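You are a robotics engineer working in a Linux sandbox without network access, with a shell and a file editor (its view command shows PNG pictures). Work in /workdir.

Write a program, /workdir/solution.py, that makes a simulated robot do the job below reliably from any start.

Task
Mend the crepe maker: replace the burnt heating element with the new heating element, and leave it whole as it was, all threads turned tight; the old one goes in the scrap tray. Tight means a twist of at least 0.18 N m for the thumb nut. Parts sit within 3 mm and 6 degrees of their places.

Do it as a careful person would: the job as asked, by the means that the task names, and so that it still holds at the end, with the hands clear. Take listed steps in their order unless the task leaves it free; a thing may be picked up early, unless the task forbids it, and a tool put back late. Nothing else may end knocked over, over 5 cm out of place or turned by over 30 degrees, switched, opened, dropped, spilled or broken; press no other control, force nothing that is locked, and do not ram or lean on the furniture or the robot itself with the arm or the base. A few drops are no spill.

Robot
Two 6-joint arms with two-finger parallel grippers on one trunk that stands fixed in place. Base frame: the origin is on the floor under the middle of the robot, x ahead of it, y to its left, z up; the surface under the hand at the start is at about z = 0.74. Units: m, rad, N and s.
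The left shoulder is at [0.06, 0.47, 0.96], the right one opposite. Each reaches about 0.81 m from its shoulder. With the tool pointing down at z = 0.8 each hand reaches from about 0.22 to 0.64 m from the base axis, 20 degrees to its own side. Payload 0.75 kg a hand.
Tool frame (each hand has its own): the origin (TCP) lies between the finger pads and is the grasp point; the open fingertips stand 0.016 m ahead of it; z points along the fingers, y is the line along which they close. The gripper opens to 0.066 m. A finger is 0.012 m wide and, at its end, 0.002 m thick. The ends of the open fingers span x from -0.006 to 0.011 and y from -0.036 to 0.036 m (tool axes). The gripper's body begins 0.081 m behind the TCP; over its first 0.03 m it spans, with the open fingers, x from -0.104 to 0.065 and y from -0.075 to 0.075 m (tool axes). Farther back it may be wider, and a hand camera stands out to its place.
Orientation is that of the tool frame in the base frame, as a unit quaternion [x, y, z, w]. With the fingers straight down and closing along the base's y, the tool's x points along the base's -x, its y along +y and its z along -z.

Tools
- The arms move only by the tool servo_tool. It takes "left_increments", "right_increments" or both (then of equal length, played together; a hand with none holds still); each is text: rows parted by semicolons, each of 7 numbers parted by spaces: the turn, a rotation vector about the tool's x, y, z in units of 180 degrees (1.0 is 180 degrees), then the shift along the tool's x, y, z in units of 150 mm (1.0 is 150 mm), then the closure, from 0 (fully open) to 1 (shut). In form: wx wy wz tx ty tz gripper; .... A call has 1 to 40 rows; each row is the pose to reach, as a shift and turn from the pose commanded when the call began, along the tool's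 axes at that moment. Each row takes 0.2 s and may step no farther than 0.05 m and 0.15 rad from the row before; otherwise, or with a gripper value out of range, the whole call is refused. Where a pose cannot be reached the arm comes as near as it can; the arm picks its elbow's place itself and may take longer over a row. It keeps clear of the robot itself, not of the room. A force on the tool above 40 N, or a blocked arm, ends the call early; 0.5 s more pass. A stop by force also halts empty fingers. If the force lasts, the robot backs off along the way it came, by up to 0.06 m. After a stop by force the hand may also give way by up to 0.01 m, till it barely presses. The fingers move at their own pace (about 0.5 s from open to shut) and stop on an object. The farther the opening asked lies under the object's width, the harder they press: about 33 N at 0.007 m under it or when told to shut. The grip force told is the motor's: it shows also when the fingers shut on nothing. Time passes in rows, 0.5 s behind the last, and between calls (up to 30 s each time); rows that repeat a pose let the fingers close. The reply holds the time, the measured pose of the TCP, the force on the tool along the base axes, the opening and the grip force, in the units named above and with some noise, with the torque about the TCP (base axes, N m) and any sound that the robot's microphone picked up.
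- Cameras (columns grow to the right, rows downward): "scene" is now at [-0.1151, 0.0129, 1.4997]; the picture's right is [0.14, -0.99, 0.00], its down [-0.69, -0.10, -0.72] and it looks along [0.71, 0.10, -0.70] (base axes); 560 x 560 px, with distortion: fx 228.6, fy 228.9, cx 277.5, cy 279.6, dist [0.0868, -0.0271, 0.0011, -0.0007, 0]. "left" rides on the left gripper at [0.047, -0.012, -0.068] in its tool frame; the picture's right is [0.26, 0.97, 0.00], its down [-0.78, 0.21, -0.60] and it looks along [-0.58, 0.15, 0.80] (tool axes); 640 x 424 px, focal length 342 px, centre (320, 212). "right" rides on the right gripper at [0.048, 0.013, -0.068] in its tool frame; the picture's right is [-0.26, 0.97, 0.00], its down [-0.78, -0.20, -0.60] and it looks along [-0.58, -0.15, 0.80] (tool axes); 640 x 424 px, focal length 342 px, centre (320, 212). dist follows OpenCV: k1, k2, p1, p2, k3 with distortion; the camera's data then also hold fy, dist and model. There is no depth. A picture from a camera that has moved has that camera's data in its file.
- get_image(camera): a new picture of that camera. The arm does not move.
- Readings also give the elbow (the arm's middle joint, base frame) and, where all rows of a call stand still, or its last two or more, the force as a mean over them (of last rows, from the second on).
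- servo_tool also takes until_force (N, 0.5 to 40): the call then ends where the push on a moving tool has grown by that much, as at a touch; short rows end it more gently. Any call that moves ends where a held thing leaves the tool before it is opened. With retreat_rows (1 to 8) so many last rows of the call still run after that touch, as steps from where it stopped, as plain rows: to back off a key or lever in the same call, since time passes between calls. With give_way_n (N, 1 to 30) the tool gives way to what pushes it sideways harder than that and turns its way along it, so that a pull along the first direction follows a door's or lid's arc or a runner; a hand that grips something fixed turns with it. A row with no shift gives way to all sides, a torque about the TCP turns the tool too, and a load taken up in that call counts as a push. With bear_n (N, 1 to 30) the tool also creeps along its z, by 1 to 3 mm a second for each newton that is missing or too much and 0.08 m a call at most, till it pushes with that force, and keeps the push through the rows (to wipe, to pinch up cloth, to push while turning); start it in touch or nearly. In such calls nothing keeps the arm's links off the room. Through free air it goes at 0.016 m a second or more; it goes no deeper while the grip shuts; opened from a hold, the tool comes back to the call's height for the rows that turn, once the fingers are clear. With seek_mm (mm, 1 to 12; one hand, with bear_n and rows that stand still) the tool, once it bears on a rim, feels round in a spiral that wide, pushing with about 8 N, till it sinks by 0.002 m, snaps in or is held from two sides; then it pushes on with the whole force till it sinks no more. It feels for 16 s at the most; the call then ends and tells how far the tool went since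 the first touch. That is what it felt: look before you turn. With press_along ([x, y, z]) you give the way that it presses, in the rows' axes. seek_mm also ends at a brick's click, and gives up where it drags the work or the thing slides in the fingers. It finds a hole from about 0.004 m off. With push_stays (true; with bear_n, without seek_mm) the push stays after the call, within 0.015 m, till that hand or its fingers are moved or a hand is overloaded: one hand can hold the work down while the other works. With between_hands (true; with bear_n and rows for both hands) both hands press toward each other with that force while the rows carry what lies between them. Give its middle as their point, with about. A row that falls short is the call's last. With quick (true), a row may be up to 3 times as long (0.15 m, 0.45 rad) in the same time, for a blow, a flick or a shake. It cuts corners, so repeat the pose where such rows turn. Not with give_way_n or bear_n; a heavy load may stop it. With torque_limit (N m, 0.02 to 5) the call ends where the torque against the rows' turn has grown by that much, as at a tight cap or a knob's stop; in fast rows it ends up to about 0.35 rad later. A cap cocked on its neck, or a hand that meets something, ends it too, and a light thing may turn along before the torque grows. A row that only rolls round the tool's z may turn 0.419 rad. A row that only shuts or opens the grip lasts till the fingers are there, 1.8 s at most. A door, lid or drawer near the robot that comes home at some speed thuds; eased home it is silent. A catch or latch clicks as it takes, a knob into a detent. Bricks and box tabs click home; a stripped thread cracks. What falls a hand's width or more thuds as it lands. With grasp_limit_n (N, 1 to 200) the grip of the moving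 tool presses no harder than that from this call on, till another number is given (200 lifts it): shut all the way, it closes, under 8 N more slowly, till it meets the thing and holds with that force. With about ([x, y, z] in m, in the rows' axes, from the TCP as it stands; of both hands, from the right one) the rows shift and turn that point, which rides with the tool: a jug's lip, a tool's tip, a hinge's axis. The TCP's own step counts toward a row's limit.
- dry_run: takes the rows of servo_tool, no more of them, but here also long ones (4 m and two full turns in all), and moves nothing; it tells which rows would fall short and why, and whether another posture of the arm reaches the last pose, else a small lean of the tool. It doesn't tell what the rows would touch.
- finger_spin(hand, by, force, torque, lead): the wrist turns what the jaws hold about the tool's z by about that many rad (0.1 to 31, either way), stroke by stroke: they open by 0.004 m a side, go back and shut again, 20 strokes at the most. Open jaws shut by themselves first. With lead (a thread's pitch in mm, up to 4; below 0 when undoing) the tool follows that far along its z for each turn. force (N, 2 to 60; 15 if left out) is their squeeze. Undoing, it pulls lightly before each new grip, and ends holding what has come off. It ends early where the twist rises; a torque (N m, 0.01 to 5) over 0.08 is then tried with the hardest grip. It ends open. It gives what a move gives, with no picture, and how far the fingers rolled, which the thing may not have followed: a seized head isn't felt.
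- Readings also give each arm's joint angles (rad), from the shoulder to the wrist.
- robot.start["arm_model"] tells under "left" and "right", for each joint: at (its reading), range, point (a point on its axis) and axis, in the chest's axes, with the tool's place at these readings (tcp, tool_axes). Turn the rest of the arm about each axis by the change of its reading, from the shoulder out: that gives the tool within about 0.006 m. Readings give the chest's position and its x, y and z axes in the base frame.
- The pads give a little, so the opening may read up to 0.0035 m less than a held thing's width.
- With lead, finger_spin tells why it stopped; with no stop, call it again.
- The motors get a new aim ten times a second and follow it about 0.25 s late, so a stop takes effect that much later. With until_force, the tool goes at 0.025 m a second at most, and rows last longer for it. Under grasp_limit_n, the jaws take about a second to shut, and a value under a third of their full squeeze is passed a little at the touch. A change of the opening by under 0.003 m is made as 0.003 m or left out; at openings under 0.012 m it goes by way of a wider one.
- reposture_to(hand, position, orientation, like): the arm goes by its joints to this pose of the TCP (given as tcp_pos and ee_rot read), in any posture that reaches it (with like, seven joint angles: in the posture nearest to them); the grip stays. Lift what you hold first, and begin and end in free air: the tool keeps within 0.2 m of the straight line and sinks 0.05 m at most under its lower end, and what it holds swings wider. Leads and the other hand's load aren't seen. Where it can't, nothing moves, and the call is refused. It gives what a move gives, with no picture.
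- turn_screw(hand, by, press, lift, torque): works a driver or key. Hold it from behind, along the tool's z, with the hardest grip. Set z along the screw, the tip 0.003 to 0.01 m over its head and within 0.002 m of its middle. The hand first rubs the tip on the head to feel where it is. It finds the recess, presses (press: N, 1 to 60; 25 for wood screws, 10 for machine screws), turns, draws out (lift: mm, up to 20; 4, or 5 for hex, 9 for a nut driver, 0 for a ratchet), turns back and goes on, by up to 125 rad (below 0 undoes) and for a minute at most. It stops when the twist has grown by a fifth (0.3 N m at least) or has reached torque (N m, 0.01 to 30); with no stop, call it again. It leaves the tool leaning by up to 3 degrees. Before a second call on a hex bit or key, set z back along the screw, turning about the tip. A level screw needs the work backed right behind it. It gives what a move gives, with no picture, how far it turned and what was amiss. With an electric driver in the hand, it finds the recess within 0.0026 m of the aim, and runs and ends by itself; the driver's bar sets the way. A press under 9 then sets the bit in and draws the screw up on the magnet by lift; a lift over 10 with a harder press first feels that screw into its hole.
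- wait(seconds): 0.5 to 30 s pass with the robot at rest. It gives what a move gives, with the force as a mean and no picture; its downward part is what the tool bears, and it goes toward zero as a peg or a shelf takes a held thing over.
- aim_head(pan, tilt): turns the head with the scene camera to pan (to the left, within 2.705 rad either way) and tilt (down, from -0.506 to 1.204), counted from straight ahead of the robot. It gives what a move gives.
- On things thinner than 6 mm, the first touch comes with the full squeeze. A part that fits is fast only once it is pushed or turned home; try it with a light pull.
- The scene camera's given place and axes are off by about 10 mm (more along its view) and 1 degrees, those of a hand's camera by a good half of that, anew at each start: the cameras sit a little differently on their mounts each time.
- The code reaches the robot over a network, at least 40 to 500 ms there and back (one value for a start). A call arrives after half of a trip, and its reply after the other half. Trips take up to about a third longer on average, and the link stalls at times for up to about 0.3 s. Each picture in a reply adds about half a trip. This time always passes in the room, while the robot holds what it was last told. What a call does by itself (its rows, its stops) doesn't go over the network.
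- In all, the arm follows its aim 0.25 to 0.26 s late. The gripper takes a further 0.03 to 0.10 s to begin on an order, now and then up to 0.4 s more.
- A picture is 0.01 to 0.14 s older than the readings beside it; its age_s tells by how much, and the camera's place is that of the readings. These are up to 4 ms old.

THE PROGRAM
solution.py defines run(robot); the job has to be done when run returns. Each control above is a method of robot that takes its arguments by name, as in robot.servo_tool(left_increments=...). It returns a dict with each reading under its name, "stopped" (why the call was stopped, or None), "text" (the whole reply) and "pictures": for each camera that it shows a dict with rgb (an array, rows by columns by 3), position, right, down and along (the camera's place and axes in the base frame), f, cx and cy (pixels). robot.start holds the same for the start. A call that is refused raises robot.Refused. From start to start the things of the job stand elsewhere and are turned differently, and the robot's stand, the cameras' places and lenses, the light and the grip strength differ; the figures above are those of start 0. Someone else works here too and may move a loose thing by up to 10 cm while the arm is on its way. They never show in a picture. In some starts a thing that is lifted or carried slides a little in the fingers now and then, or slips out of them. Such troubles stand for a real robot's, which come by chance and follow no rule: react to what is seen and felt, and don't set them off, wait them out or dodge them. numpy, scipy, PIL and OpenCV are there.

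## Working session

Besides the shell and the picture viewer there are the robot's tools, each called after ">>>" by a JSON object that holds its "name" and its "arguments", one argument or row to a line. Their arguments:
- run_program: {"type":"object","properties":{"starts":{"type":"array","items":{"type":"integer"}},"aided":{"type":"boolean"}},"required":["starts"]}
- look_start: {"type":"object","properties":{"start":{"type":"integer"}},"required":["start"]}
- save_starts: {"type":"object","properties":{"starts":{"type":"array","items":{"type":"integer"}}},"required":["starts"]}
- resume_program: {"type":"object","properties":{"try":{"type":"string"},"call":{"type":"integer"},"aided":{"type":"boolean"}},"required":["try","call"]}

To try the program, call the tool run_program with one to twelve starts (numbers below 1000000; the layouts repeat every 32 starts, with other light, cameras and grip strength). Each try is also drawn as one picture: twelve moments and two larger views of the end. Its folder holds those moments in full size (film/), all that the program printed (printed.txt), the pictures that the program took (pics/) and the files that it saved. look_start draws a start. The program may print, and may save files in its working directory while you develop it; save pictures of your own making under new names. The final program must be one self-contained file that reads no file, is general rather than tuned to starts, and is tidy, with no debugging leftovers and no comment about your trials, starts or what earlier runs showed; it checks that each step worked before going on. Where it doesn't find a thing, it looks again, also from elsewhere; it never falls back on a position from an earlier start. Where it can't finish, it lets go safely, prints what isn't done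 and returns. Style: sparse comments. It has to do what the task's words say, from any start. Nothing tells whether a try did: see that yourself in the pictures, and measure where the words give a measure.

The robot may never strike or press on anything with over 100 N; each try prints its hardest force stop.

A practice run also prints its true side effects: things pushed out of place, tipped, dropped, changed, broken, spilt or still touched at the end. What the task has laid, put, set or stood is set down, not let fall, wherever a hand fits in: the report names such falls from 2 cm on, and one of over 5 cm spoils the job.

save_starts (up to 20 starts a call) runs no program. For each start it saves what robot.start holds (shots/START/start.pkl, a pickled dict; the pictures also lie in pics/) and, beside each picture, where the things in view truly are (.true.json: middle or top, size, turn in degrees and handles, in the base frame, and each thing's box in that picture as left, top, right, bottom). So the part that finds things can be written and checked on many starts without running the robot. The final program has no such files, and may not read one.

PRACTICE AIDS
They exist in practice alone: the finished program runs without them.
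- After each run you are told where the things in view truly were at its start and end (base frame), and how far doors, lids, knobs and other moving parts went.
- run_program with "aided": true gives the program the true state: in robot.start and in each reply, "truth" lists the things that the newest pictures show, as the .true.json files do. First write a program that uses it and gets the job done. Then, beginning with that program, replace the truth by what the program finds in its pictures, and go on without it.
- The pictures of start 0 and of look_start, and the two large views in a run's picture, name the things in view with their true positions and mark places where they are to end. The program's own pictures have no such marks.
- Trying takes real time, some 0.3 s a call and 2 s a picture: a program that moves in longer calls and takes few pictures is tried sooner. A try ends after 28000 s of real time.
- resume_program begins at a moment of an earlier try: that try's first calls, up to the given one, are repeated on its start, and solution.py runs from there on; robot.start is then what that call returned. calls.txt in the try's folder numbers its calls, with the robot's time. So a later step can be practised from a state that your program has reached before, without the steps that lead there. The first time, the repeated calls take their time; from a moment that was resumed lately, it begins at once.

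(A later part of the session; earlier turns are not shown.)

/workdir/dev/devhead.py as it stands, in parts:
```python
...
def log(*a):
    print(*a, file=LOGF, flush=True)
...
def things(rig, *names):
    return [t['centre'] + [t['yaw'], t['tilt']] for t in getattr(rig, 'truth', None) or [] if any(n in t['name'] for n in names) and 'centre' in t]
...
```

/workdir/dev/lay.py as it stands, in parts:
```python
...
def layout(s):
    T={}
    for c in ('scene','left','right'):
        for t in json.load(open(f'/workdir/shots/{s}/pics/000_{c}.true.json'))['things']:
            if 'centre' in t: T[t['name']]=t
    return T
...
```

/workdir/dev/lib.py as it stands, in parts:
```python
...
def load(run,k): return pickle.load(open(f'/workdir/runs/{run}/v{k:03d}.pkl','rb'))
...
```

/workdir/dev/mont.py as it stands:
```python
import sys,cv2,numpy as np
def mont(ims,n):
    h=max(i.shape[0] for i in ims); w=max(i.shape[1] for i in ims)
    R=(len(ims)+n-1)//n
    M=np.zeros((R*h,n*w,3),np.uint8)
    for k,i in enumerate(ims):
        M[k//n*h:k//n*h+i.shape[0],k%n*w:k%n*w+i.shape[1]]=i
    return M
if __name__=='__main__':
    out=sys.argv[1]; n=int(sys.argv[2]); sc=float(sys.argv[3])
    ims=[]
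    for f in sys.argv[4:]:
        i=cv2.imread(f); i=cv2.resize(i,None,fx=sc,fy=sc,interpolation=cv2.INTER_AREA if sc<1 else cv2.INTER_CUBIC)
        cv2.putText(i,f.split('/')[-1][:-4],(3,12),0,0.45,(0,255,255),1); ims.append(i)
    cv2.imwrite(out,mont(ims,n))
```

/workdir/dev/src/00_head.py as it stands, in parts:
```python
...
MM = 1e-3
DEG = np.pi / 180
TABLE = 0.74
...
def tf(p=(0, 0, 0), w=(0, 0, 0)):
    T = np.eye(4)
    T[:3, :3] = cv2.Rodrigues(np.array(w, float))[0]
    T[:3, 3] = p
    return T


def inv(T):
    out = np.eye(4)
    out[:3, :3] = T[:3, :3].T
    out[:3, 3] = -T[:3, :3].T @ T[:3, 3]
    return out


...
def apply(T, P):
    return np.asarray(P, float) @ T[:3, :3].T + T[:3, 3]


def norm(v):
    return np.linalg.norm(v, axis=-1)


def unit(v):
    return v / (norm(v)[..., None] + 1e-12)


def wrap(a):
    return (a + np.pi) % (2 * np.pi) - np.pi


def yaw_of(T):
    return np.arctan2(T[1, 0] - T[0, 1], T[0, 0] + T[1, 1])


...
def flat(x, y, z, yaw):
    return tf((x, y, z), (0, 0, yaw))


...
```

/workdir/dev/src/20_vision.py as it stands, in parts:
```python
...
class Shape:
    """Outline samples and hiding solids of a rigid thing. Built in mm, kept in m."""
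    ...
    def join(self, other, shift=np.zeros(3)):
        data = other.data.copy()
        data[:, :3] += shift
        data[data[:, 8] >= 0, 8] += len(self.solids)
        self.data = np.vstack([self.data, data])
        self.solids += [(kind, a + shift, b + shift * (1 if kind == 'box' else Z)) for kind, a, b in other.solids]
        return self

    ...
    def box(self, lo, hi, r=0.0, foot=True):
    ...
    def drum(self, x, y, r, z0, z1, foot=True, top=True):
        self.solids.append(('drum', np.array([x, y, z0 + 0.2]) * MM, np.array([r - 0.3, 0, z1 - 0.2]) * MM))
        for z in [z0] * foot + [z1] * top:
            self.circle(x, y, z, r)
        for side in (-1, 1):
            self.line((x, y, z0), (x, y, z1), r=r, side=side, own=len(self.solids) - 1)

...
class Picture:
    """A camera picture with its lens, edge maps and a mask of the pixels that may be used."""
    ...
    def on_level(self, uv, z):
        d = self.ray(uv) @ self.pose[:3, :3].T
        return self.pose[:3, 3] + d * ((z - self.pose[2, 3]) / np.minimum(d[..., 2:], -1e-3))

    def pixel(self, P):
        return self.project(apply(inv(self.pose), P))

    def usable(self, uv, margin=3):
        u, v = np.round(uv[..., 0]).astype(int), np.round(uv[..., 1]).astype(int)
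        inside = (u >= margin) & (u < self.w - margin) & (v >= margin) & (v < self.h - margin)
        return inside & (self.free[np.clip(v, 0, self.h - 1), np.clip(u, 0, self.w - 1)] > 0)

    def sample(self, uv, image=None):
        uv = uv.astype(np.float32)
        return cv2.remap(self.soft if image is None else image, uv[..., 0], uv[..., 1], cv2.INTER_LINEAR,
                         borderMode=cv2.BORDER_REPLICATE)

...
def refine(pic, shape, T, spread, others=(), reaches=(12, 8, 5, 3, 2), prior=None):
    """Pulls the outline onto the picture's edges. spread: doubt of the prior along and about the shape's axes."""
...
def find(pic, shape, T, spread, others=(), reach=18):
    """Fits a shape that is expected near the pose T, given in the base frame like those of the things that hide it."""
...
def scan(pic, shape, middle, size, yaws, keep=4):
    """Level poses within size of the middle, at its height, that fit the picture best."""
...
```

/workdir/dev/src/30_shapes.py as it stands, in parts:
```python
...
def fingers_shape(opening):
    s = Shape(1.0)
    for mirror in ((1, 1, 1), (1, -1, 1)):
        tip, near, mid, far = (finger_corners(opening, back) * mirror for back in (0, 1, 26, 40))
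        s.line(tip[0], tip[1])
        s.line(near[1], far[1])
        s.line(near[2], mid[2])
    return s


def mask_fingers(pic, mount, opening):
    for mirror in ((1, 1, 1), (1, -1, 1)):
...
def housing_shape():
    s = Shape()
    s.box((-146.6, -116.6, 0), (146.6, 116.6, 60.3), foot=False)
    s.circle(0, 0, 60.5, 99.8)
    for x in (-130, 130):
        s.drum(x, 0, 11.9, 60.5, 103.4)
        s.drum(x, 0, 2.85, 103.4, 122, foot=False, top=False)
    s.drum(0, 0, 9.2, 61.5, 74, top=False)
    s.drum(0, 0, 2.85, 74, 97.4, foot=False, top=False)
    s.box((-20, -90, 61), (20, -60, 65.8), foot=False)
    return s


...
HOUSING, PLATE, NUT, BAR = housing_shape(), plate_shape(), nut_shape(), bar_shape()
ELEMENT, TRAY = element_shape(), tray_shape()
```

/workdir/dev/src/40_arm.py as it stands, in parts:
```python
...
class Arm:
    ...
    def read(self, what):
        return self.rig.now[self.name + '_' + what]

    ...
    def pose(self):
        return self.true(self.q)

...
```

```bash
cd /workdir/dev; python3 tab2.py | cut -c1-220
```

```text
0 [0.451, 0.2] -79.0 [([0.361, -0.095], -8.0), ([0.6, -0.17], -90.0), ([0.74, 0.298], -88.0)] [-0.12  0.01  1.5 ] []
1 [0.485, 0.096] -74.0 [([0.423, -0.226], -4.0), None, None] [-0.12 -0.    1.5 ] []
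2 [0.465, 0.277] -125.0 [([0.345, -0.206], 129.0), ([0.6, -0.17], -90.0), None] [-0.12  0.01  1.49] []
3 [0.476, 0.076] -87.0 [([0.35, -0.211], -178.0), None, None] [-0.13 -0.    1.48] []
4 [0.491, 0.162] -121.0 [([0.37, -0.231], -165.0), None, None] [-0.13  0.01  1.48] []
5 [0.464, 0.188] -131.0 [([0.339, -0.25], 156.0), ([0.6, -0.17], -90.0), None] [-0.12  0.01  1.49] []
6 [0.5, 0.137] -82.0 [([0.417, -0.407], -151.0), ([0.65, -0.27], -90.0), None] [-0.12 -0.01  1.49] []
7 [0.566, 0.249] -53.0 [([0.472, -0.197], 164.0), None, None] [-0.12  0.01  1.49] []
8 [0.454, 0.227] -82.0 [([0.341, -0.048], -84.0), ([0.6, -0.27], -90.0), None] [-0.13  0.01  1.48] []
9 [0.494, 0.075] -101.0 [([0.363, -0.225], 68.0), ([0.6, -0.32], -90.0), None] [-0.12 -0.01  1.5 ] []
10 [0.48, 0.059] -94.0 [([0.343, -0.233], -27.0), ([0.6, -0.32], -90.0), ([0.753, 0.105], -93.0)] [-0.12 -0.01  1.5 ] []
11 [0.561, 0.291] -102.0 [([0.42, -0.027], -69.0), None, None] [-0.13  0.01  1.49] []
12 [0.438, 0.115] -99.0 [([0.343, -0.243], 121.0), None, ([0.706, 0.01], -90.0)] [-0.12  0.    1.5 ] []
13 [0.427, 0.055] -71.0 [([0.367, -0.446], 107.0), None, None] [-0.13 -0.01  1.48] []
14 [0.469, 0.214] -83.0 [([0.368, -0.388], -85.0), ([0.6, -0.27], -90.0), None] [-0.12 -0.    1.49] []
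15 [0.531, 0.15] -96.0 [([0.384, -0.398], -68.0), None, None] [-0.13 -0.01  1.48] []
16 [0.496, 0.118] -105.0 [([0.423, -0.258], 68.0), None, None] [-0.12 -0.01  1.5 ] []
17 [0.51, 0.134] -50.0 [([0.411, -0.187], -51.0), None, None] [-0.13  0.    1.48] []
18 [0.478, 0.224] -57.0 [([0.46, -0.382], 84.0), ([0.479, -0.107], -3.0), None] [-0.11  0.    1.5 ] []
19 [0.466, 0.19] -62.0 [([0.366, -0.191], 68.0), ([0.6, -0.22], -90.0), None] [-0.12  0.02  1.49] []
20 [0.423, 0.142] -94.0 [([0.37, -0.317], -73.0), ([0.6, -0.27], -90.0), None] [-0.13 -0.    1.48] []
21 [0.54, 0.158] -67.0 [([0.443, -0.2], 78.0), None, None] [-0.12  0.    1.49] []
22 [0.473, 0.13] -87.0 [([0.332, -0.141], 169.0), None, ([0.717, 0.142], -89.0)] [-0.12  0.01  1.49] []
23 [0.421, 0.274] -96.0 [([0.342, -0.189], 34.0), ([0.6, -0.17], -90.0), ([0.757, 0.245], -92.0)] [-0.11  0.01  1.5 ] []
24 [0.51, 0.249] -143.0 [([0.379, -0.1], -69.0), None, None] [-0.12  0.01  1.49] []
25 [0.453, 0.203] -119.0 [([0.362, -0.319], 52.0), ([0.6, -0.27], -90.0), None] [-0.13 -0.    1.48] []
26 [0.499, 0.112] -74.0 [([0.38, -0.169], 3.0), None, None] [-0.12 -0.    1.49] []
27 [0.455, 0.15] -74.0 [([0.358, -0.363], -123.0), ([0.6, -0.27], -90.0), None] [-0.11 -0.    1.5 ] []
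28 [0.487, 0.236] -76.0 [([0.341, -0.221], 168.0), ([0.6, -0.17], -90.0), None] [-0.13  0.01  1.48] []
29 [0.46, 0.209] -127.0 [([0.366, -0.131], -151.0), ([0.6, -0.22], -90.0), None] [-0.12  0.02  1.49] []
30 [0.437, 0.224] -111.0 [([0.373, -0.128], -82.0), ([0.6, -0.22], -90.0), None] [-0.13  0.02  1.48] []
31 [0.555, 0.282] -120.0 [([0.429, -0.101], -173.0), None, None] [-0.12  0.02  1.49] []
```

View /workdir/pics/a.png

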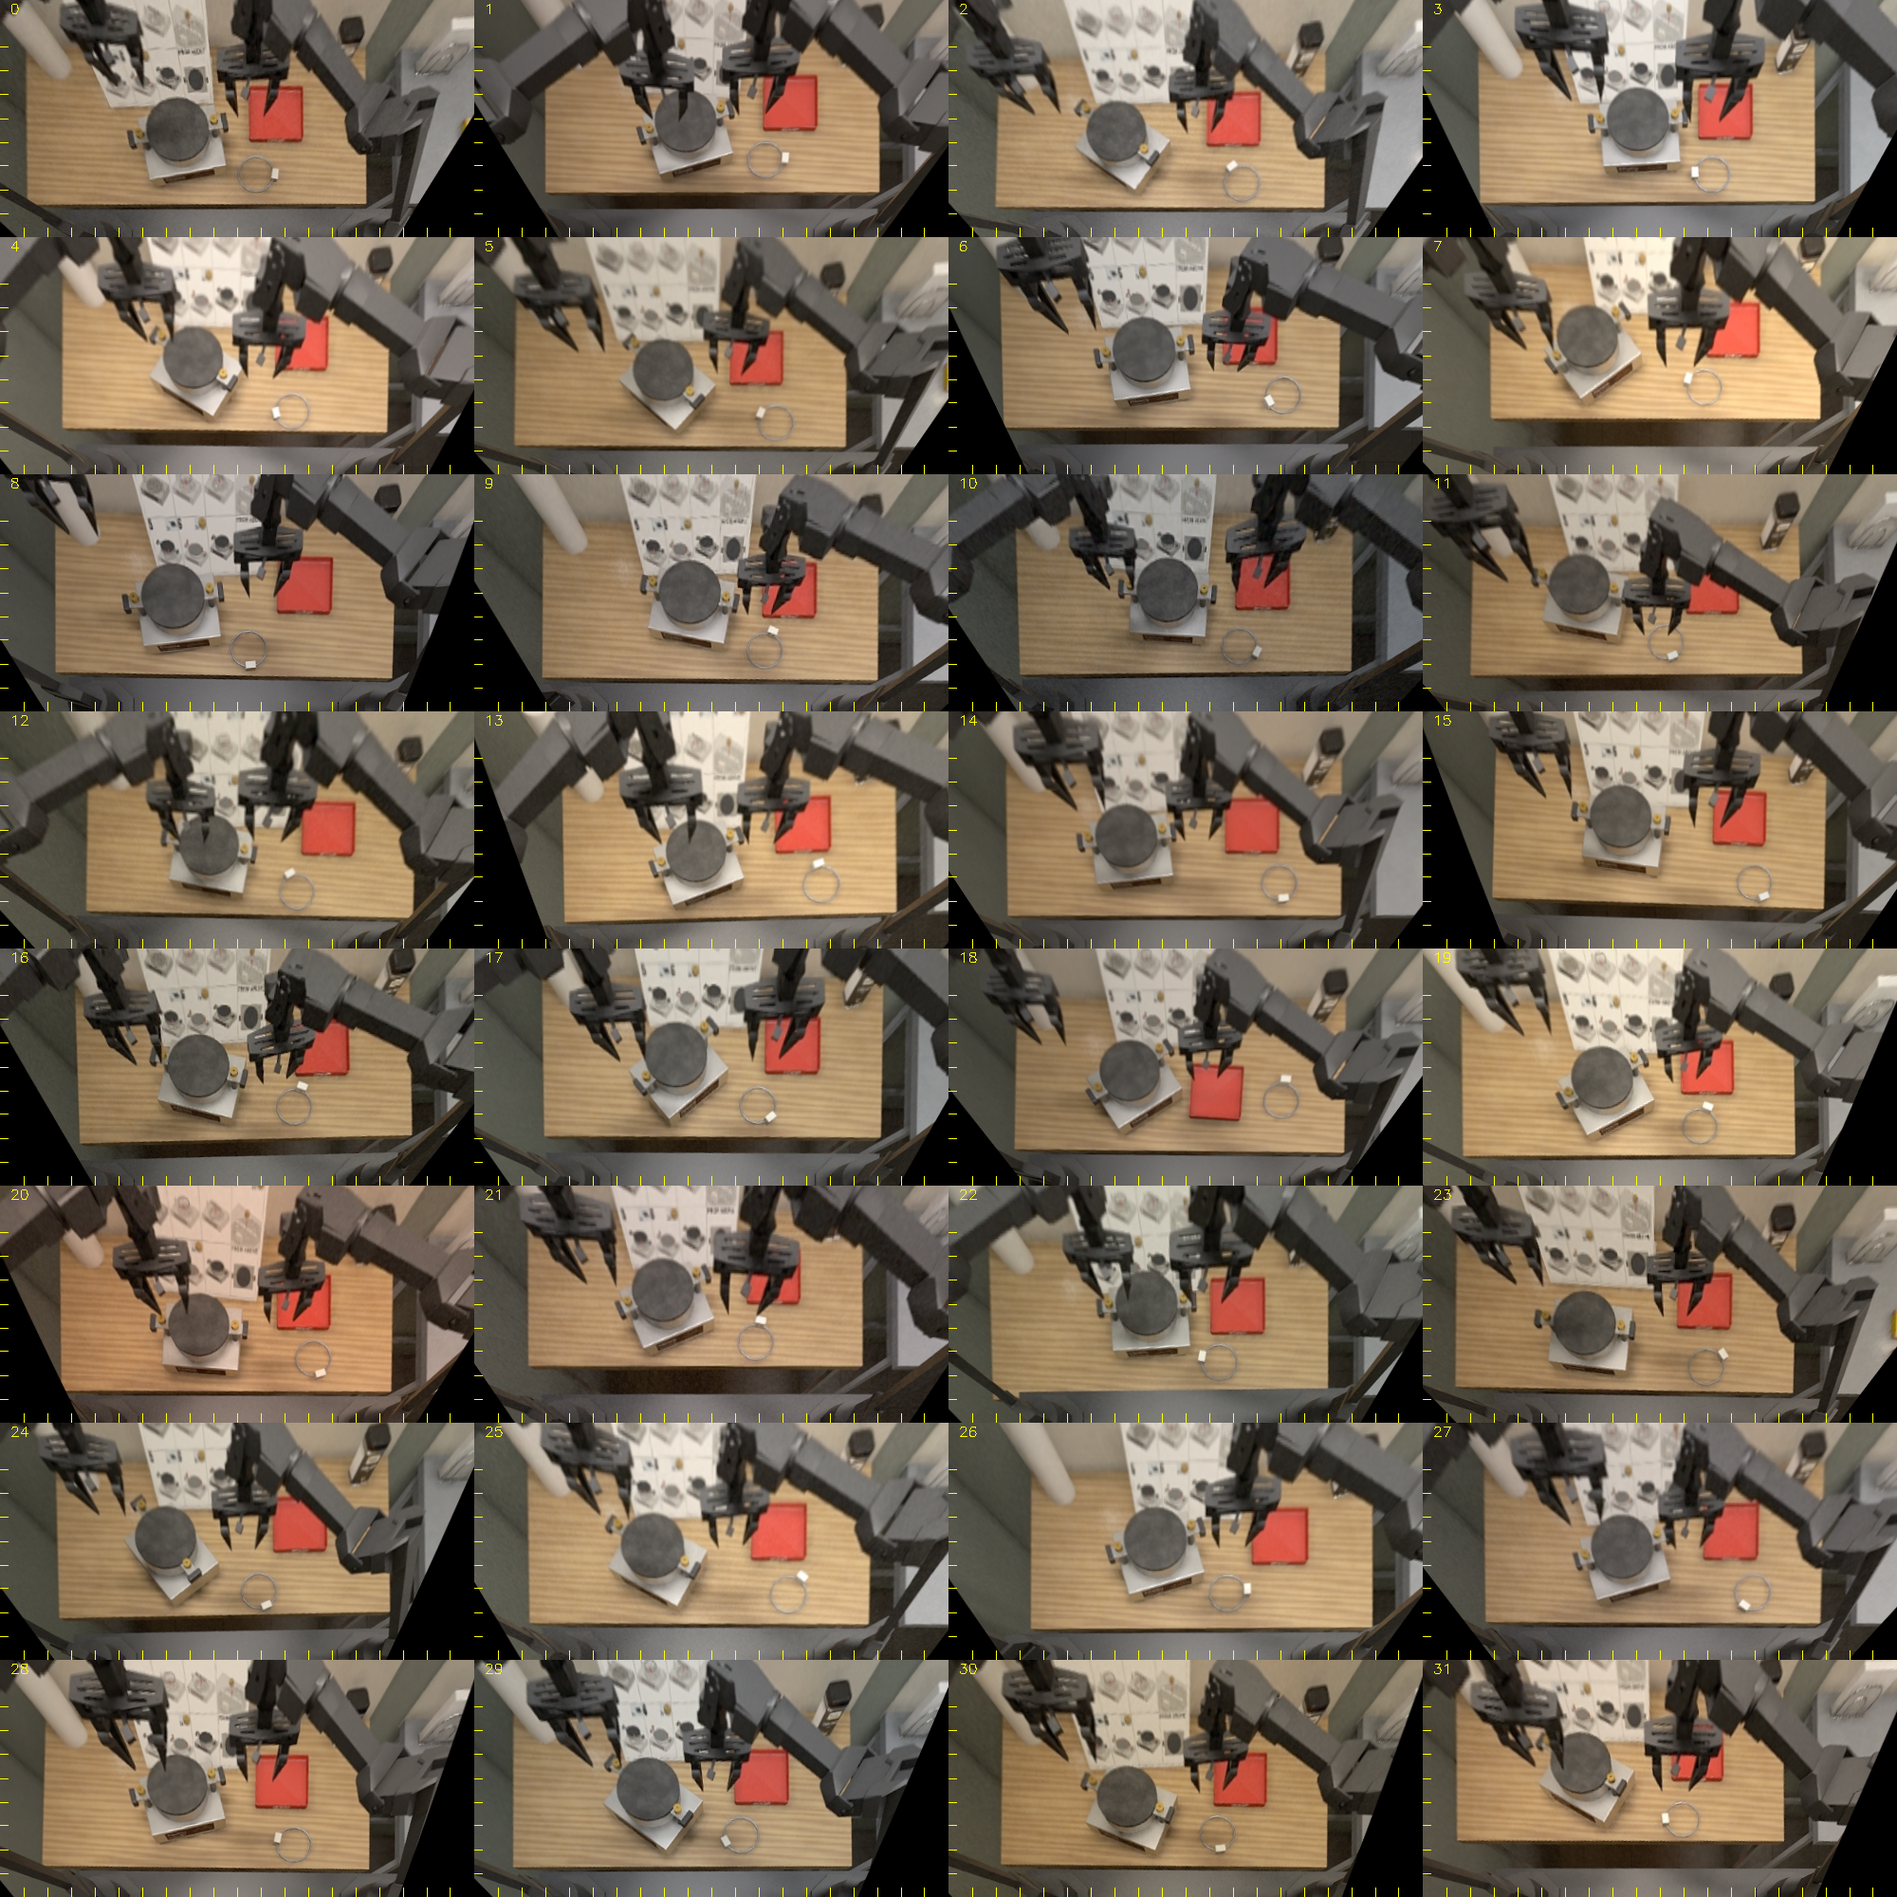

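```bash
cd /workdir/runs/014_start14; cut -c1-210 printed.txt | sed -n 12,75p; grep -v '^#.*pic' log.txt | grep -n 'maker' | awk '{print $2,$3,$4}' | sort | uniq -c | sort -k2 | head -12
```

```text
[[0.407, 0.271, 0.801, -100.0, 0], [0.406, 0.272, 0.846, -99.0, 1]] [0.2, -0.2, -5.4]
put True
old True 0.0258
teach burnt element [-2.1  0.4  0.1  0.1  0.1  0.4]
pull 8 [-2.3, 2.8, -5.5] [ 0.5 -0.1  0.8] [[0.407, 0.271, 0.801, -100.0, 0], [0.368, -0.388, 0.752, -85.0, 0], [0.401, 0.272, 0.82, -99.0, 0]] 
pull 12 [-2.5, -0.1, -7.6] [ 0.6 -0.1  1.7] [[0.407, 0.271, 0.801, -100.0, 0], [0.368, -0.388, 0.752, -85.0, 0], [0.401, 0.272, 0.821, -99.0, 0]] 
pull 16 [-1.5, 0.0, -8.3] [ 0.6 -0.7  2.5] [[0.407, 0.271, 0.801, -100.0, 0], [0.368, -0.388, 0.752, -85.0, 0], [0.401, 0.272, 0.821, -99.0, 0]] 
pull 20 [-1.1, 0.4, -8.8] [ 0.5 -0.6  3.5] [[0.407, 0.271, 0.801, -100.0, 0], [0.368, -0.388, 0.752, -85.0, 0], [0.401, 0.271, 0.823, -99.0, 0]] 
pull 24 [-2.9, 2.1, -11.5] [ 0.6 -0.8  5.9] [[0.407, 0.271, 0.801, -100.0, 0], [0.368, -0.388, 0.752, -85.0, 0], [0.401, 0.271, 0.825, -99.0, 0]] 
STATE f call 308
put True
STATE g call 330
old True 0.0258
tap burnt element [0. 0.] depth 1.6 1.5 [-1.4  0.1 -0.2 -0.5] 0.5
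push 6 [0.2, -0.6, 3.6] [-1.4  0.4  0.6 -0.  -0.2 -0.1] [[0.368, -0.388, 0.752, -85.0, 0], [0.401, 0.272, 0.819, -100.0, 0]] 
push 12 [-0.3, 0.6, 11.2] [-1.8  0.3  0.1  0.   0.2 -0.1] [[0.368, -0.388, 0.752, -85.0, 0], [0.401, 0.272, 0.819, -100.0, 0]] 
push 18 [-1.3, 0.9, 18.4] [-1.8  0.3  0.   0.   0.2 -0. ] [[0.368, -0.388, 0.752, -85.0, 0], [0.401, 0.272, 0.818, -100.0, 0]] 
push 24 [0.8, -0.7, 28.2] [-1.8  0.3  0.   0.   0.1 -0. ] [[0.368, -0.388, 0.752, -85.0, 0], [0.401, 0.272, 0.818, -100.0, 0]] 
STATE h call 360
bar True
tap clamp bar [0. 0.] depth 1.4 1.4 [-1.7 -0.7 -0.9 -0.4] 4.1
tap clamp bar [0. 0.] depth 1.3 1.1 [-0.5  1.5 -0.2 -0.3] 1.8
tap clamp bar [1. 0.] depth 1.7 2.2 [ 0.4  0.9 -0.6 -0.7] 0.1
tap clamp bar [0. 0.] depth 2.1 2.4 [-0.4  1.  -0.  -0. ] 1.1
[-0.7  1.1  0.1  0.1 -0.5 -0. ]
[[0.406, 0.27, 0.819, -100.0, 0]]
tap inner nut [0. 0.] depth 1.4 1.9 [-2.5  1.4  0.6 -0. ] 1.8
STATE i call 431
risen 5.6 [[0.407, 0.271, 0.839, -48.0, 0]]
risen 5.3 [[0.407, 0.271, 0.838, -3.0, 0]]
risen 3.8 [[0.407, 0.271, 0.838, 52.0, 0]]
risen 3.3 [[0.407, 0.271, 0.837, 109.0, 0]]
risen 2.6 [[0.407, 0.27, 0.836, 167.0, 0]]
risen 1.6 [[0.406, 0.27, 0.835, -139.0, 0]]
risen 0.6 [[0.406, 0.27, 0.834, -98.0, 0]]
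STATE j call 448
True -2.85 [0.05, -0.04, 0.35] [[0.406, 0.27, 0.833, -57.0, 0]] 
False 2.76 [-0.06, -0.03, -0.35] [[0.406, 0.27, 0.833, -66.0, 0]] stopped in row 2 (left hand): the torque grew by the amount asked; the commanded pose is now the measured one
2.759 [0.04, 0.05, 0.38] 0.0262 [[0.406, 0.27, 0.833, -66.0, 0]] 
2.724 [0.04, 0.0, 0.46] 0.0262 [[0.406, 0.27, 0.833, -67.0, 0]] 
2.680 [0.03, 0.06, 0.51] 0.0264 [[0.406, 0.27, 0.833, -67.0, 0]] 
2.531 [0.08, -0.03, 0.48] 0.0269 [[0.406, 0.27, 0.833, -68.0, 0]] 
2.370 [0.07, -0.01, 0.2] 0.0262 [[0.406, 0.27, 0.833, -68.0, 0]] 
2.230 [0.05, 0.0, 0.43] 0.0261 [[0.406, 0.27, 0.833, -68.0, 0]] 
[[0.406, 0.27, 0.801, -100.0, 0], [0.406, 0.27, 0.833, -68.0, 0], [0.332, 0.548, 0.749, -123.0, 0], [0.33, 0.607, 0.749, -90.0, 0]]
      4 0.00 0 60
      1 0.49 90 60
      1 0.62 58 60
      1 0.82 162 12
      1 0.82 23 12
      1 0.83 206 12
      1 0.84 464 12
      1 0.85 187 12
      1 0.86 144 12
      1 0.86 179 12
      1 0.86 192 12
      1 0.86 866 12
```

```bash
cd /workdir/dev; python3 - <<'EOF'
import re
p='src/30_shapes.py'; s=open(p).read()
old=s[s.index("    s.drum(0, 0, 9.2, 61.5, 74, top=False)"):s.index("    return s\n\n\ndef plate_shape")]
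new='''    s.drum(0, 0, 9, 61.5, 74.6, top=False)
    s.drum(0, 0, 2.85, 74.6, 97.5, foot=False, top=False)
    s.box((-21.8, -89.8, 60.5), (21.8, -60.2, 65.8), foot=False)
'''
s=s.replace(old,new)
open(p,'w').write(s)
EOF
cat > t4.py <<'EOF'
from lib import *
from lay import layout
import time
def maker():
    s=Shape().join(HOUSING).join(PLATE,np.array([0,0,.0725]))
    for x in(-.13,.13): s.join(NUT,np.array([x,0,.109]))
    return s
MK=maker()
SC=np.array([20*MM,20*MM,8*MM,1*DEG,1*DEG,6*DEG])
def locate(pic,shape,middle,size,yaws):
    fits=[refine(pic,shape,inv(pic.pose)@T,SC,reaches=(4,3,2,2)) for T in scan(pic,shape,np.array(middle),size,yaws,keep=8)]
    return sorted(fits,key=lambda f:-f.share)
for s in range(32):
    st=pickle.load(open(f'/workdir/shots/{s}/start.pkl','rb')); pic=Picture(st['pictures']['scene']); T=layout(s); out=[]
    for name,shape,mid,size,yaws,off in (('crepe maker housing',MK,(.52,0,TABLE),(.22,.55),np.arange(-175,0,7)*DEG,(0,0)),('heating element',ELEMENT,(.52,0,TABLE),(.25,.65),np.arange(0,360,12)*DEG,(0,-.006)),('scrap tray',TRAY,(.55,0,TABLE),(.25,.6),np.arange(-45,45,6)*DEG,(0,0))):
        t0=time.time(); f=locate(pic,shape,mid,size,yaws); P=pic.pose@f[0].T; c=apply(P,(*off,0))
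        t=T.get(name)
        other=next((g.share for g in f if norm((pic.pose@g.T-P)[:2,3])>.04),0)
        e='%4.0f %4.0f %4.0f'%(*(c[:2]-t['centre'][:2])*1e3,wrap(yaw_of(P)-t['yaw']*DEG)/DEG) if t else '@%.2f %.2f %3.0f'%(*c[:2],yaw_of(P)/DEG)
        out.append('%.2f/%.2f %3d %s t%.1f'%(f[0].share,other,f[0].count,e,time.time()-t0))
    print(s,' | '.join(out))
EOF
python3 t4.py
```

```text
0 0.63/0.63 159  -14    7   -1 t0.7 | 0.72/0.70  44  382  272  163 t0.1 | 0.97/0.64  87   13   17   91 t0.1
1 0.89/0.00 271   -6   -3    0 t0.6 | 0.85/0.58  82   -6   -3    4 t0.2 | 0.90/0.61  91 @0.65 -0.32  -0 t0.1
2 0.93/0.54 224  -14  -26   -0 t0.6 | 0.69/0.68  43  378  221  136 t0.1 | 0.94/0.62  85  -13  -25   89 t0.1
3 0.70/0.00 218    2    2    2 t0.7 | 0.59/0.54  44  396  157  168 t0.2 | 0.93/0.74 100 @0.62 -0.26  -1 t0.1
4 0.74/0.55 176   -6   -5   -4 t0.7 | 0.63/0.00  38  387  579  154 t0.1 | 0.60/0.57  53 @0.63 -0.25  10 t0.1
5 0.95/0.55 221  -24  -15   -0 t0.7 | 0.70/0.62  39  434  239  -69 t0.2 | 0.91/0.57  80  -17  -14   89 t0.1
6 0.90/0.00 264    4    9    1 t0.6 | 0.70/0.00  52  207  214  176 t0.2 | 0.81/0.68  58  165  214   86 t0.1
7 0.86/0.59 213   -6   13   -1 t0.6 | 0.87/0.69  71    1   16    3 t0.1 | 0.78/0.63  69 @0.70 -0.30  -2 t0.1
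8 0.92/0.00 281    9   -0   -1 t0.7 | 0.95/0.66  95   11    3    1 t0.1 | 0.86/0.63  94   17   -9   87 t0.1
9 0.92/0.00 239   -4    1   -0 t0.6 | 0.57/0.00  33  442  118  -57 t0.2 | 0.70/0.68  61  -10    7   98 t0.1
10 0.89/0.00 228   20    6    0 t0.6 | 0.65/0.00  39  426  189   24 t0.1 | 0.81/0.69  70   36    3   91 t0.1
11 0.84/0.00 212  -37    1    1 t0.6 | 0.64/0.62  53   65   44 -108 t0.1 | 0.66/0.62  53 @0.65 0.10   1 t0.1
12 0.88/0.53 219    6  -11   -1 t0.6 | 0.75/0.62  43  455  180  -87 t0.1 | 0.92/0.59  82 @0.60 -0.38  -2 t0.1
13 0.91/0.00 266  -11   -4    1 t0.6 | 0.67/0.00  50  272  647  169 t0.2 | 0.85/0.51  81 @0.61 -0.38  -0 t0.1
14 0.84/0.53 224   -5   -4   -0 t0.6 | 0.66/0.00  45  275  304  -11 t0.1 | 0.80/0.65  70    5   -2   90 t0.1
15 0.85/0.00 257    2  -10   -2 t0.6 | 0.85/0.53  82  -13    1   -1 t0.2 | 0.88/0.66  90 @0.64 -0.32  -1 t0.1
16 0.94/0.58 284   -2   19    1 t0.7 | 0.70/0.60  54  282  661  -68 t0.2 | 0.68/0.66  70 @0.65 -0.34   8 t0.1
17 0.93/0.00 237   11   -7   -1 t0.7 | 0.88/0.70  73   14   -6    3 t0.2 | 0.87/0.72  79 @0.67 -0.33  -1 t0.1
18 0.84/0.00 246    6  -21   -0 t0.7 | 0.59/0.54  44  198  305  107 t0.2 | 0.93/0.60  92   12  -19   -1 t0.1
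19 0.89/0.00 237  -13   21   -0 t0.6 | 0.68/0.00  45  378  165  161 t0.1 | 0.86/0.65  84   -7   27   90 t0.1
20 0.85/0.00 275   -5   -5   -0 t0.7 | 0.64/0.63  51  301  618   74 t0.2 | 0.82/0.62  89   -4   -2   89 t0.1
21 0.97/0.00 243   -6   15    0 t0.7 | 0.64/0.00  43  200   -2 -173 t0.1 | 0.66/0.64  55 @0.71 -0.19 -40 t0.1
22 0.93/0.00 231   11   11    1 t0.6 | 0.80/0.00  47  392  468 -146 t0.1 | 0.96/0.68  87 @0.58 -0.21   1 t0.1
23 0.61/0.59 157   -8   -5   -4 t0.6 | 0.75/0.74  43  431  816  120 t0.1 | 0.86/0.77  75    2   -5   91 t0.1
24 0.89/0.00 241   -8    9    1 t0.7 | 0.87/0.60  90    2   11    5 t0.2 | 0.63/0.55  56 @0.82 0.37   6 t0.1
25 0.85/0.00 215   11    4    1 t0.7 | 0.61/0.57  39  287  222  -63 t0.1 | 0.85/0.56  74   24   -7   88 t0.1
26 0.95/0.00 252  -12   -5    0 t0.6 | 0.71/0.56  50  279  -52   10 t0.2 | 0.87/0.57  81 @0.61 -0.38   1 t0.1
27 0.90/0.59 240   12  -16   -0 t0.6 | 0.70/0.54  47  273  233  135 t0.1 | 0.74/0.67  65   29  -24   91 t0.1
28 0.92/0.00 258  -15  -16   -1 t0.7 | 0.64/0.56  45  362  625  -36 t0.1 | 0.91/0.64  94  -17  -12   89 t0.1
29 0.92/0.59 247  -16   18    1 t0.7 | 0.93/0.66  91   -7   15    2 t0.2 | 0.74/0.59  78  -11   25   96 t0.1
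30 0.93/0.00 248   -7  -10   -1 t0.7 | 0.67/0.66  51  240    3  120 t0.1 | 0.93/0.54  95   -9   -2   89 t0.1
31 0.95/0.00 205   -6    7   -1 t0.6 | 0.69/0.00  40  318  640  -21 t0.1 | 0.74/0.63  48 @0.83 -0.04  -1 t0.1
```

```bash
cd /workdir/dev; cat > src/45_table.py <<'EOF'


# ---------------------------------------------------------------- the table, from the scene camera

CELL = 0.005
GRID = np.stack(np.meshgrid(np.arange(0.1, 1.1, CELL), np.arange(-1.1, 1.1, CELL), [TABLE], indexing='ij'), -1)[:, :, 0]


def cells(P):
    index = np.round((P[..., :2] - GRID[0, 0, :2]) / CELL).astype(int)
    return np.clip(index[..., 0], 0, GRID.shape[0] - 1), np.clip(index[..., 1], 0, GRID.shape[1] - 1)


def distances(mask):
    return cv2.distanceTransform((~mask).astype(np.uint8), cv2.DIST_L2, 5) * CELL


def opened(mask, width):
    kernel = cv2.getStructuringElement(cv2.MORPH_ELLIPSE, (int(width / CELL) | 1,) * 2)
    return cv2.morphologyEx(mask.astype(np.uint8), cv2.MORPH_OPEN, kernel) > 0


def stretch(flags, index):
    """The first and last index of the unbroken run of true flags round an index."""
    gaps = np.flatnonzero(~flags)
    return gaps[gaps < index].max(initial=-1) + 1, gaps[gaps > index].min(initial=len(flags)) - 1


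class Table:
    """A top view of the table: its edges, the red tray, grey rings, and how far each place is from other things."""

    def __init__(self, pic, maker, M):
        uv = pic.pixel(GRID)
        colour = np.log(cv2.GaussianBlur(pic.sample(uv, pic.rgb).astype(np.float32), (0, 0), 0.7) + 3)
        hull = cv2.convexHull(np.array(cells(pic.on_level(pic.pixel(apply(M, maker.data[:, :3])), TABLE))[::-1]).T)
        behind = distances(cv2.fillConvexPoly(np.zeros(GRID.shape[:2], np.uint8), hull, 1) > 0)
        beside = (behind > 0.03) & (np.abs(GRID[..., :2] - M[:2, 3]) < (0.08, 0.45)).all(-1)
        colour -= np.median(colour[beside], axis=0)
        self.light = colour[..., 1]
        self.grey, red = colour[..., 2] - colour[..., 0], colour[..., 0] - colour[..., 1]
        wood = (np.abs(self.grey) < 0.22) & (np.abs(red) < 0.15) & (self.light > -0.8) & pic.usable(uv)
        self.tray = self.find_tray(opened(red > 0.45, 0.03))
        known = (behind < 0.025) | (distances(opened(red > 0.45, 0.03)) < 0.035)
        i, j = cells(M[:3, 3])
        front = stretch((wood | known)[:, j - 60:j + 60].mean(1) > 0.6, i)[0]
        right, left = stretch((wood | known)[front + 6:front + 46].mean(0) > 0.4, j)
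        self.low, self.high = GRID[front, right, :2], GRID[-1, left, :2]
        self.top = distances(~self.over(GRID)) > 0.03
        self.others = opened(~(wood | known) & self.top, 0.06)
        self.room = distances(self.others)
        self.known = known

    def over(self, P, overhang=0.0):
        return ((P[..., :2] > self.low - overhang) & (P[..., :2] < self.high + overhang)).all(-1)

    def find_tray(self, red):
        blobs = [b for b in cv2.findContours(red.astype(np.uint8), cv2.RETR_EXTERNAL, cv2.CHAIN_APPROX_NONE)[0]
                 if 0.02 < cv2.contourArea(b) * CELL ** 2 < 0.08]
        if not blobs:
            return None
        (j, i), _, angle = cv2.minAreaRect(max(blobs, key=cv2.contourArea))
        return flat(*GRID[int(i - 1), int(j)], wrap(-4 * angle * DEG) / 4)

    def rings(self, keep=3):
        """Likely poses of an element: a thin grey ring on bare wood, with a light block on it."""
        r = np.hypot(*np.mgrid[-20:21, -20:21]) * CELL / MM
        ring, around = np.abs(r - 72) < 5, (np.abs(r - 72) > 12) & (r < 96)
        grey = np.clip(self.grey, -0.1, 0.3)
        score = cv2.filter2D(grey, -1, ring / ring.sum() - 1.5 * around / around.sum()) * (self.top & ~self.known)
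        peaks = np.argwhere(score == cv2.dilate(score, np.ones((21, 21))))
        yaws, poses = np.arange(0, 360, 5) * DEG, []
        block = cv2.GaussianBlur(grey * (self.light > -0.15), (0, 0), 2.5)
        for i, j in sorted(peaks, key=lambda k: -score[tuple(k)])[:keep]:
            options = np.array([flat(*GRID[i, j], yaw) for yaw in yaws])
            poses.append(options[block[cells(options[:, :3] @ (0, -0.075, 0, 1) + 0.008 * X)].argmax()])
            self.scores = getattr(self, 'scores', []) + [score[i, j]]
        return poses
EOF
cat > t4.py <<'EOF'
from lib import *
from lay import layout
import time
def maker():
    s=Shape().join(HOUSING).join(PLATE,np.array([0,0,.0725]))
    for x in(-.13,.13): s.join(NUT,np.array([x,0,.109]))
    return s
MK=maker()
def table(s):
    st=pickle.load(open(f'/workdir/shots/{s}/start.pkl','rb')); pic=Picture(st['pictures']['scene']); T=layout(s)
    h=T['crepe maker housing']; M=flat(*h['centre'][:2],TABLE,h['yaw']*DEG)
    f=find(pic,MK,M,np.array([20*MM,20*MM,8*MM,1*DEG,1*DEG,3*DEG]),reach=18)
    c=(0,0,.08); a,b=unit(apply(f.T,c)),unit(apply(inv(pic.pose)@M,c))
    pic.pose=pic.pose@tf(w=np.cross(a,b))
    return pic,M,Table(pic,MK,M),f,T
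if __name__=='__main__':
  ims=[]
  for s in range(32):
    pic,M,t,f,T=table(s)
    E=t.rings()[0]; e=T['heating element']; c=apply(E,(0,-.006,0))
    tr=T.get('scrap tray')
    print(s,'%.2f'%f.share,t.low,t.high[1].round(3),'el %3.0f %3.0f %3.0f'%(*(c[:2]-e['centre'][:2])*1e3,wrap(yaw_of(E)-e['yaw']*DEG)/DEG),np.round(t.scores,3),'tray',None if t.tray is None else np.r_[t.tray[:2,3],yaw_of(t.tray)/DEG].round(3),tr and tr['centre'][:2])
    im=pic.sample(pic.pixel(GRID),pic.rgb)[...,::-1].copy(); im[t.others]=(255,0,0); im[~t.over(GRID)]//=3; im[t.known]//=2
    ims.append(im[::-1,::-1][40:,20:-20].copy())
  cv2.imwrite('/workdir/pics/a.png',mont(ims,4))
EOF
python3 t4.py
```

```text
0 0.95 [ 0.24 -0.56] 0.86 el   3  -6   3 [0.193 0.064 0.063] tray [ 0.61 -0.18  0.  ] [0.6, -0.17]
1 0.91 [ 0.295 -0.705] 0.705 el   7  -5   4 [0.23  0.081 0.078] tray [ 0.67 -0.33  0.  ] None
2 0.94 [ 0.24 -0.56] 0.85 el   5  -6  -9 [0.164 0.069 0.061] tray [ 0.615 -0.18   0.   ] [0.6, -0.17]
3 0.91 [ 0.245 -0.655] 0.75 el  10  -3  -2 [0.171 0.054 0.051] tray [ 0.615 -0.28   0.   ] None
4 0.93 [ 0.295 -0.635] 0.745 el   3   7  -0 [0.184 0.081 0.081] tray [ 0.655 -0.3   -1.848] None
5 0.94 [ 0.24 -0.56] 0.865 el  -1 -10  -6 [0.147 0.066 0.059] tray [ 0.61 -0.18  0.  ] [0.6, -0.17]
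6 0.93 [ 0.29  -0.655] 0.75 el   5  -8   1 [0.193 0.087 0.073] tray None [0.65, -0.27]
7 0.87 [ 0.345 -0.695] 0.7 el   6   2  -9 [0.182 0.071 0.065] tray [ 0.715 -0.33  -2.203] None
8 0.91 [ 0.24 -0.65] 0.755 el   3   2  -1 [0.189 0.088 0.063] tray [ 0.605 -0.28  -1.685] [0.6, -0.27]
9 0.94 [ 0.24 -0.7 ] 0.71 el  -3  -3  -8 [0.153 0.046 0.045] tray [ 0.6  -0.33  0.  ] [0.6, -0.32]
10 0.89 [ 0.245 -0.695] 0.685 el  10  -3   7 [0.178 0.092 0.058] tray [ 0.615 -0.325  0.   ] [0.6, -0.32]
11 0.85 [ 0.29 -0.61] 0.81 el   4  -5  -6 [0.101 0.061 0.06 ] tray [ 0.635 -0.24   0.   ] None
12 0.88 [ 0.25 -0.72] 0.655 el   2   6  -6 [0.188 0.084 0.076] tray [ 0.595 -0.365  0.   ] None
13 0.92 [ 0.245 -0.78 ] 0.63 el  24 -18 -12 [0.175 0.078 0.067] tray [ 0.635 -0.39   0.   ] None
14 0.84 [ 0.24 -0.65] 0.76 el   6  -8   5 [0.176 0.083 0.061] tray [ 0.62 -0.28  0.  ] [0.6, -0.27]
15 0.85 [ 0.295 -0.675] 0.72 el  -9  10  13 [0.142 0.063 0.061] tray [ 0.64 -0.32  0.  ] None
16 0.93 [ 0.295 -0.765] 0.64 el  12  -5  -8 [0.212 0.084 0.074] tray [ 0.68  -0.385  0.   ] None
17 0.95 [ 0.29  -0.695] 0.71 el   5  -2   6 [0.206 0.076 0.068] tray [ 0.66 -0.33  0.  ] None
18 0.83 [ 0.375 -0.235] 0.465 el -360 -724 -84 [-0. -0. -0.] tray [ 0.47  -0.105 -2.386] [0.479, -0.107]
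19 0.94 [ 0.24 -0.6 ] 0.805 el   5  -1   2 [0.187 0.092 0.062] tray [ 0.61 -0.23  0.  ] [0.6, -0.22]
20 0.86 [ 0.24  -0.645] 0.755 el   5  -1   8 [0.21  0.084 0.08 ] tray [ 0.6  -0.28  0.  ] [0.6, -0.27]
21 0.95 [ 0.34  -0.655] 0.75 el   3  -2  -8 [0.179 0.088 0.085] tray None None
22 0.93 [ 0.235 -0.61 ] 0.79 el  10  -3  -4 [0.105 0.041 0.032] tray [ 0.565 -0.23   0.   ] None
23 0.93 [ 0.24  -0.255] 0.865 el  -4  -6  -4 [0.189 0.063 0.061] tray [ 0.6   -0.185  0.   ] [0.6, -0.17]
24 0.92 [ 0.29  -0.655] 0.745 el  11  -3   9 [0.21  0.079 0.077] tray [ 0.675 -0.28   0.   ] None
25 0.89 [ 0.24 -0.39] 0.755 el   3  -9   3 [0.173 0.089 0.074] tray [ 0.61  -0.285  0.   ] [0.6, -0.27]
26 0.95 [ 0.235 -0.78 ] 0.66 el   6  -7   7 [0.184 0.06  0.058] tray [ 0.615 -0.395  0.   ] None
27 0.91 [ 0.24 -0.65] 0.755 el   6  -5  13 [0.182 0.058 0.054] tray [ 0.615 -0.275  0.   ] [0.6, -0.27]
28 0.93 [ 0.245 -0.54 ] 0.86 el   1   2  -8 [0.158 0.057 0.046] tray [ 0.605 -0.175  0.   ] [0.6, -0.17]
29 0.96 [ 0.235 -0.62 ] 0.805 el   1  -9   1 [0.192 0.066 0.063] tray [ 0.61  -0.24  -1.507] [0.6, -0.22]
30 0.92 [ 0.245 -0.585] 0.805 el   1   1  12 [0.215 0.08  0.074] tray [ 0.605 -0.22   0.   ] [0.6, -0.22]
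31 0.95 [ 0.345 -0.53 ] 0.855 el   6   7  -7 [0.183 0.066 0.06 ] tray None None
```

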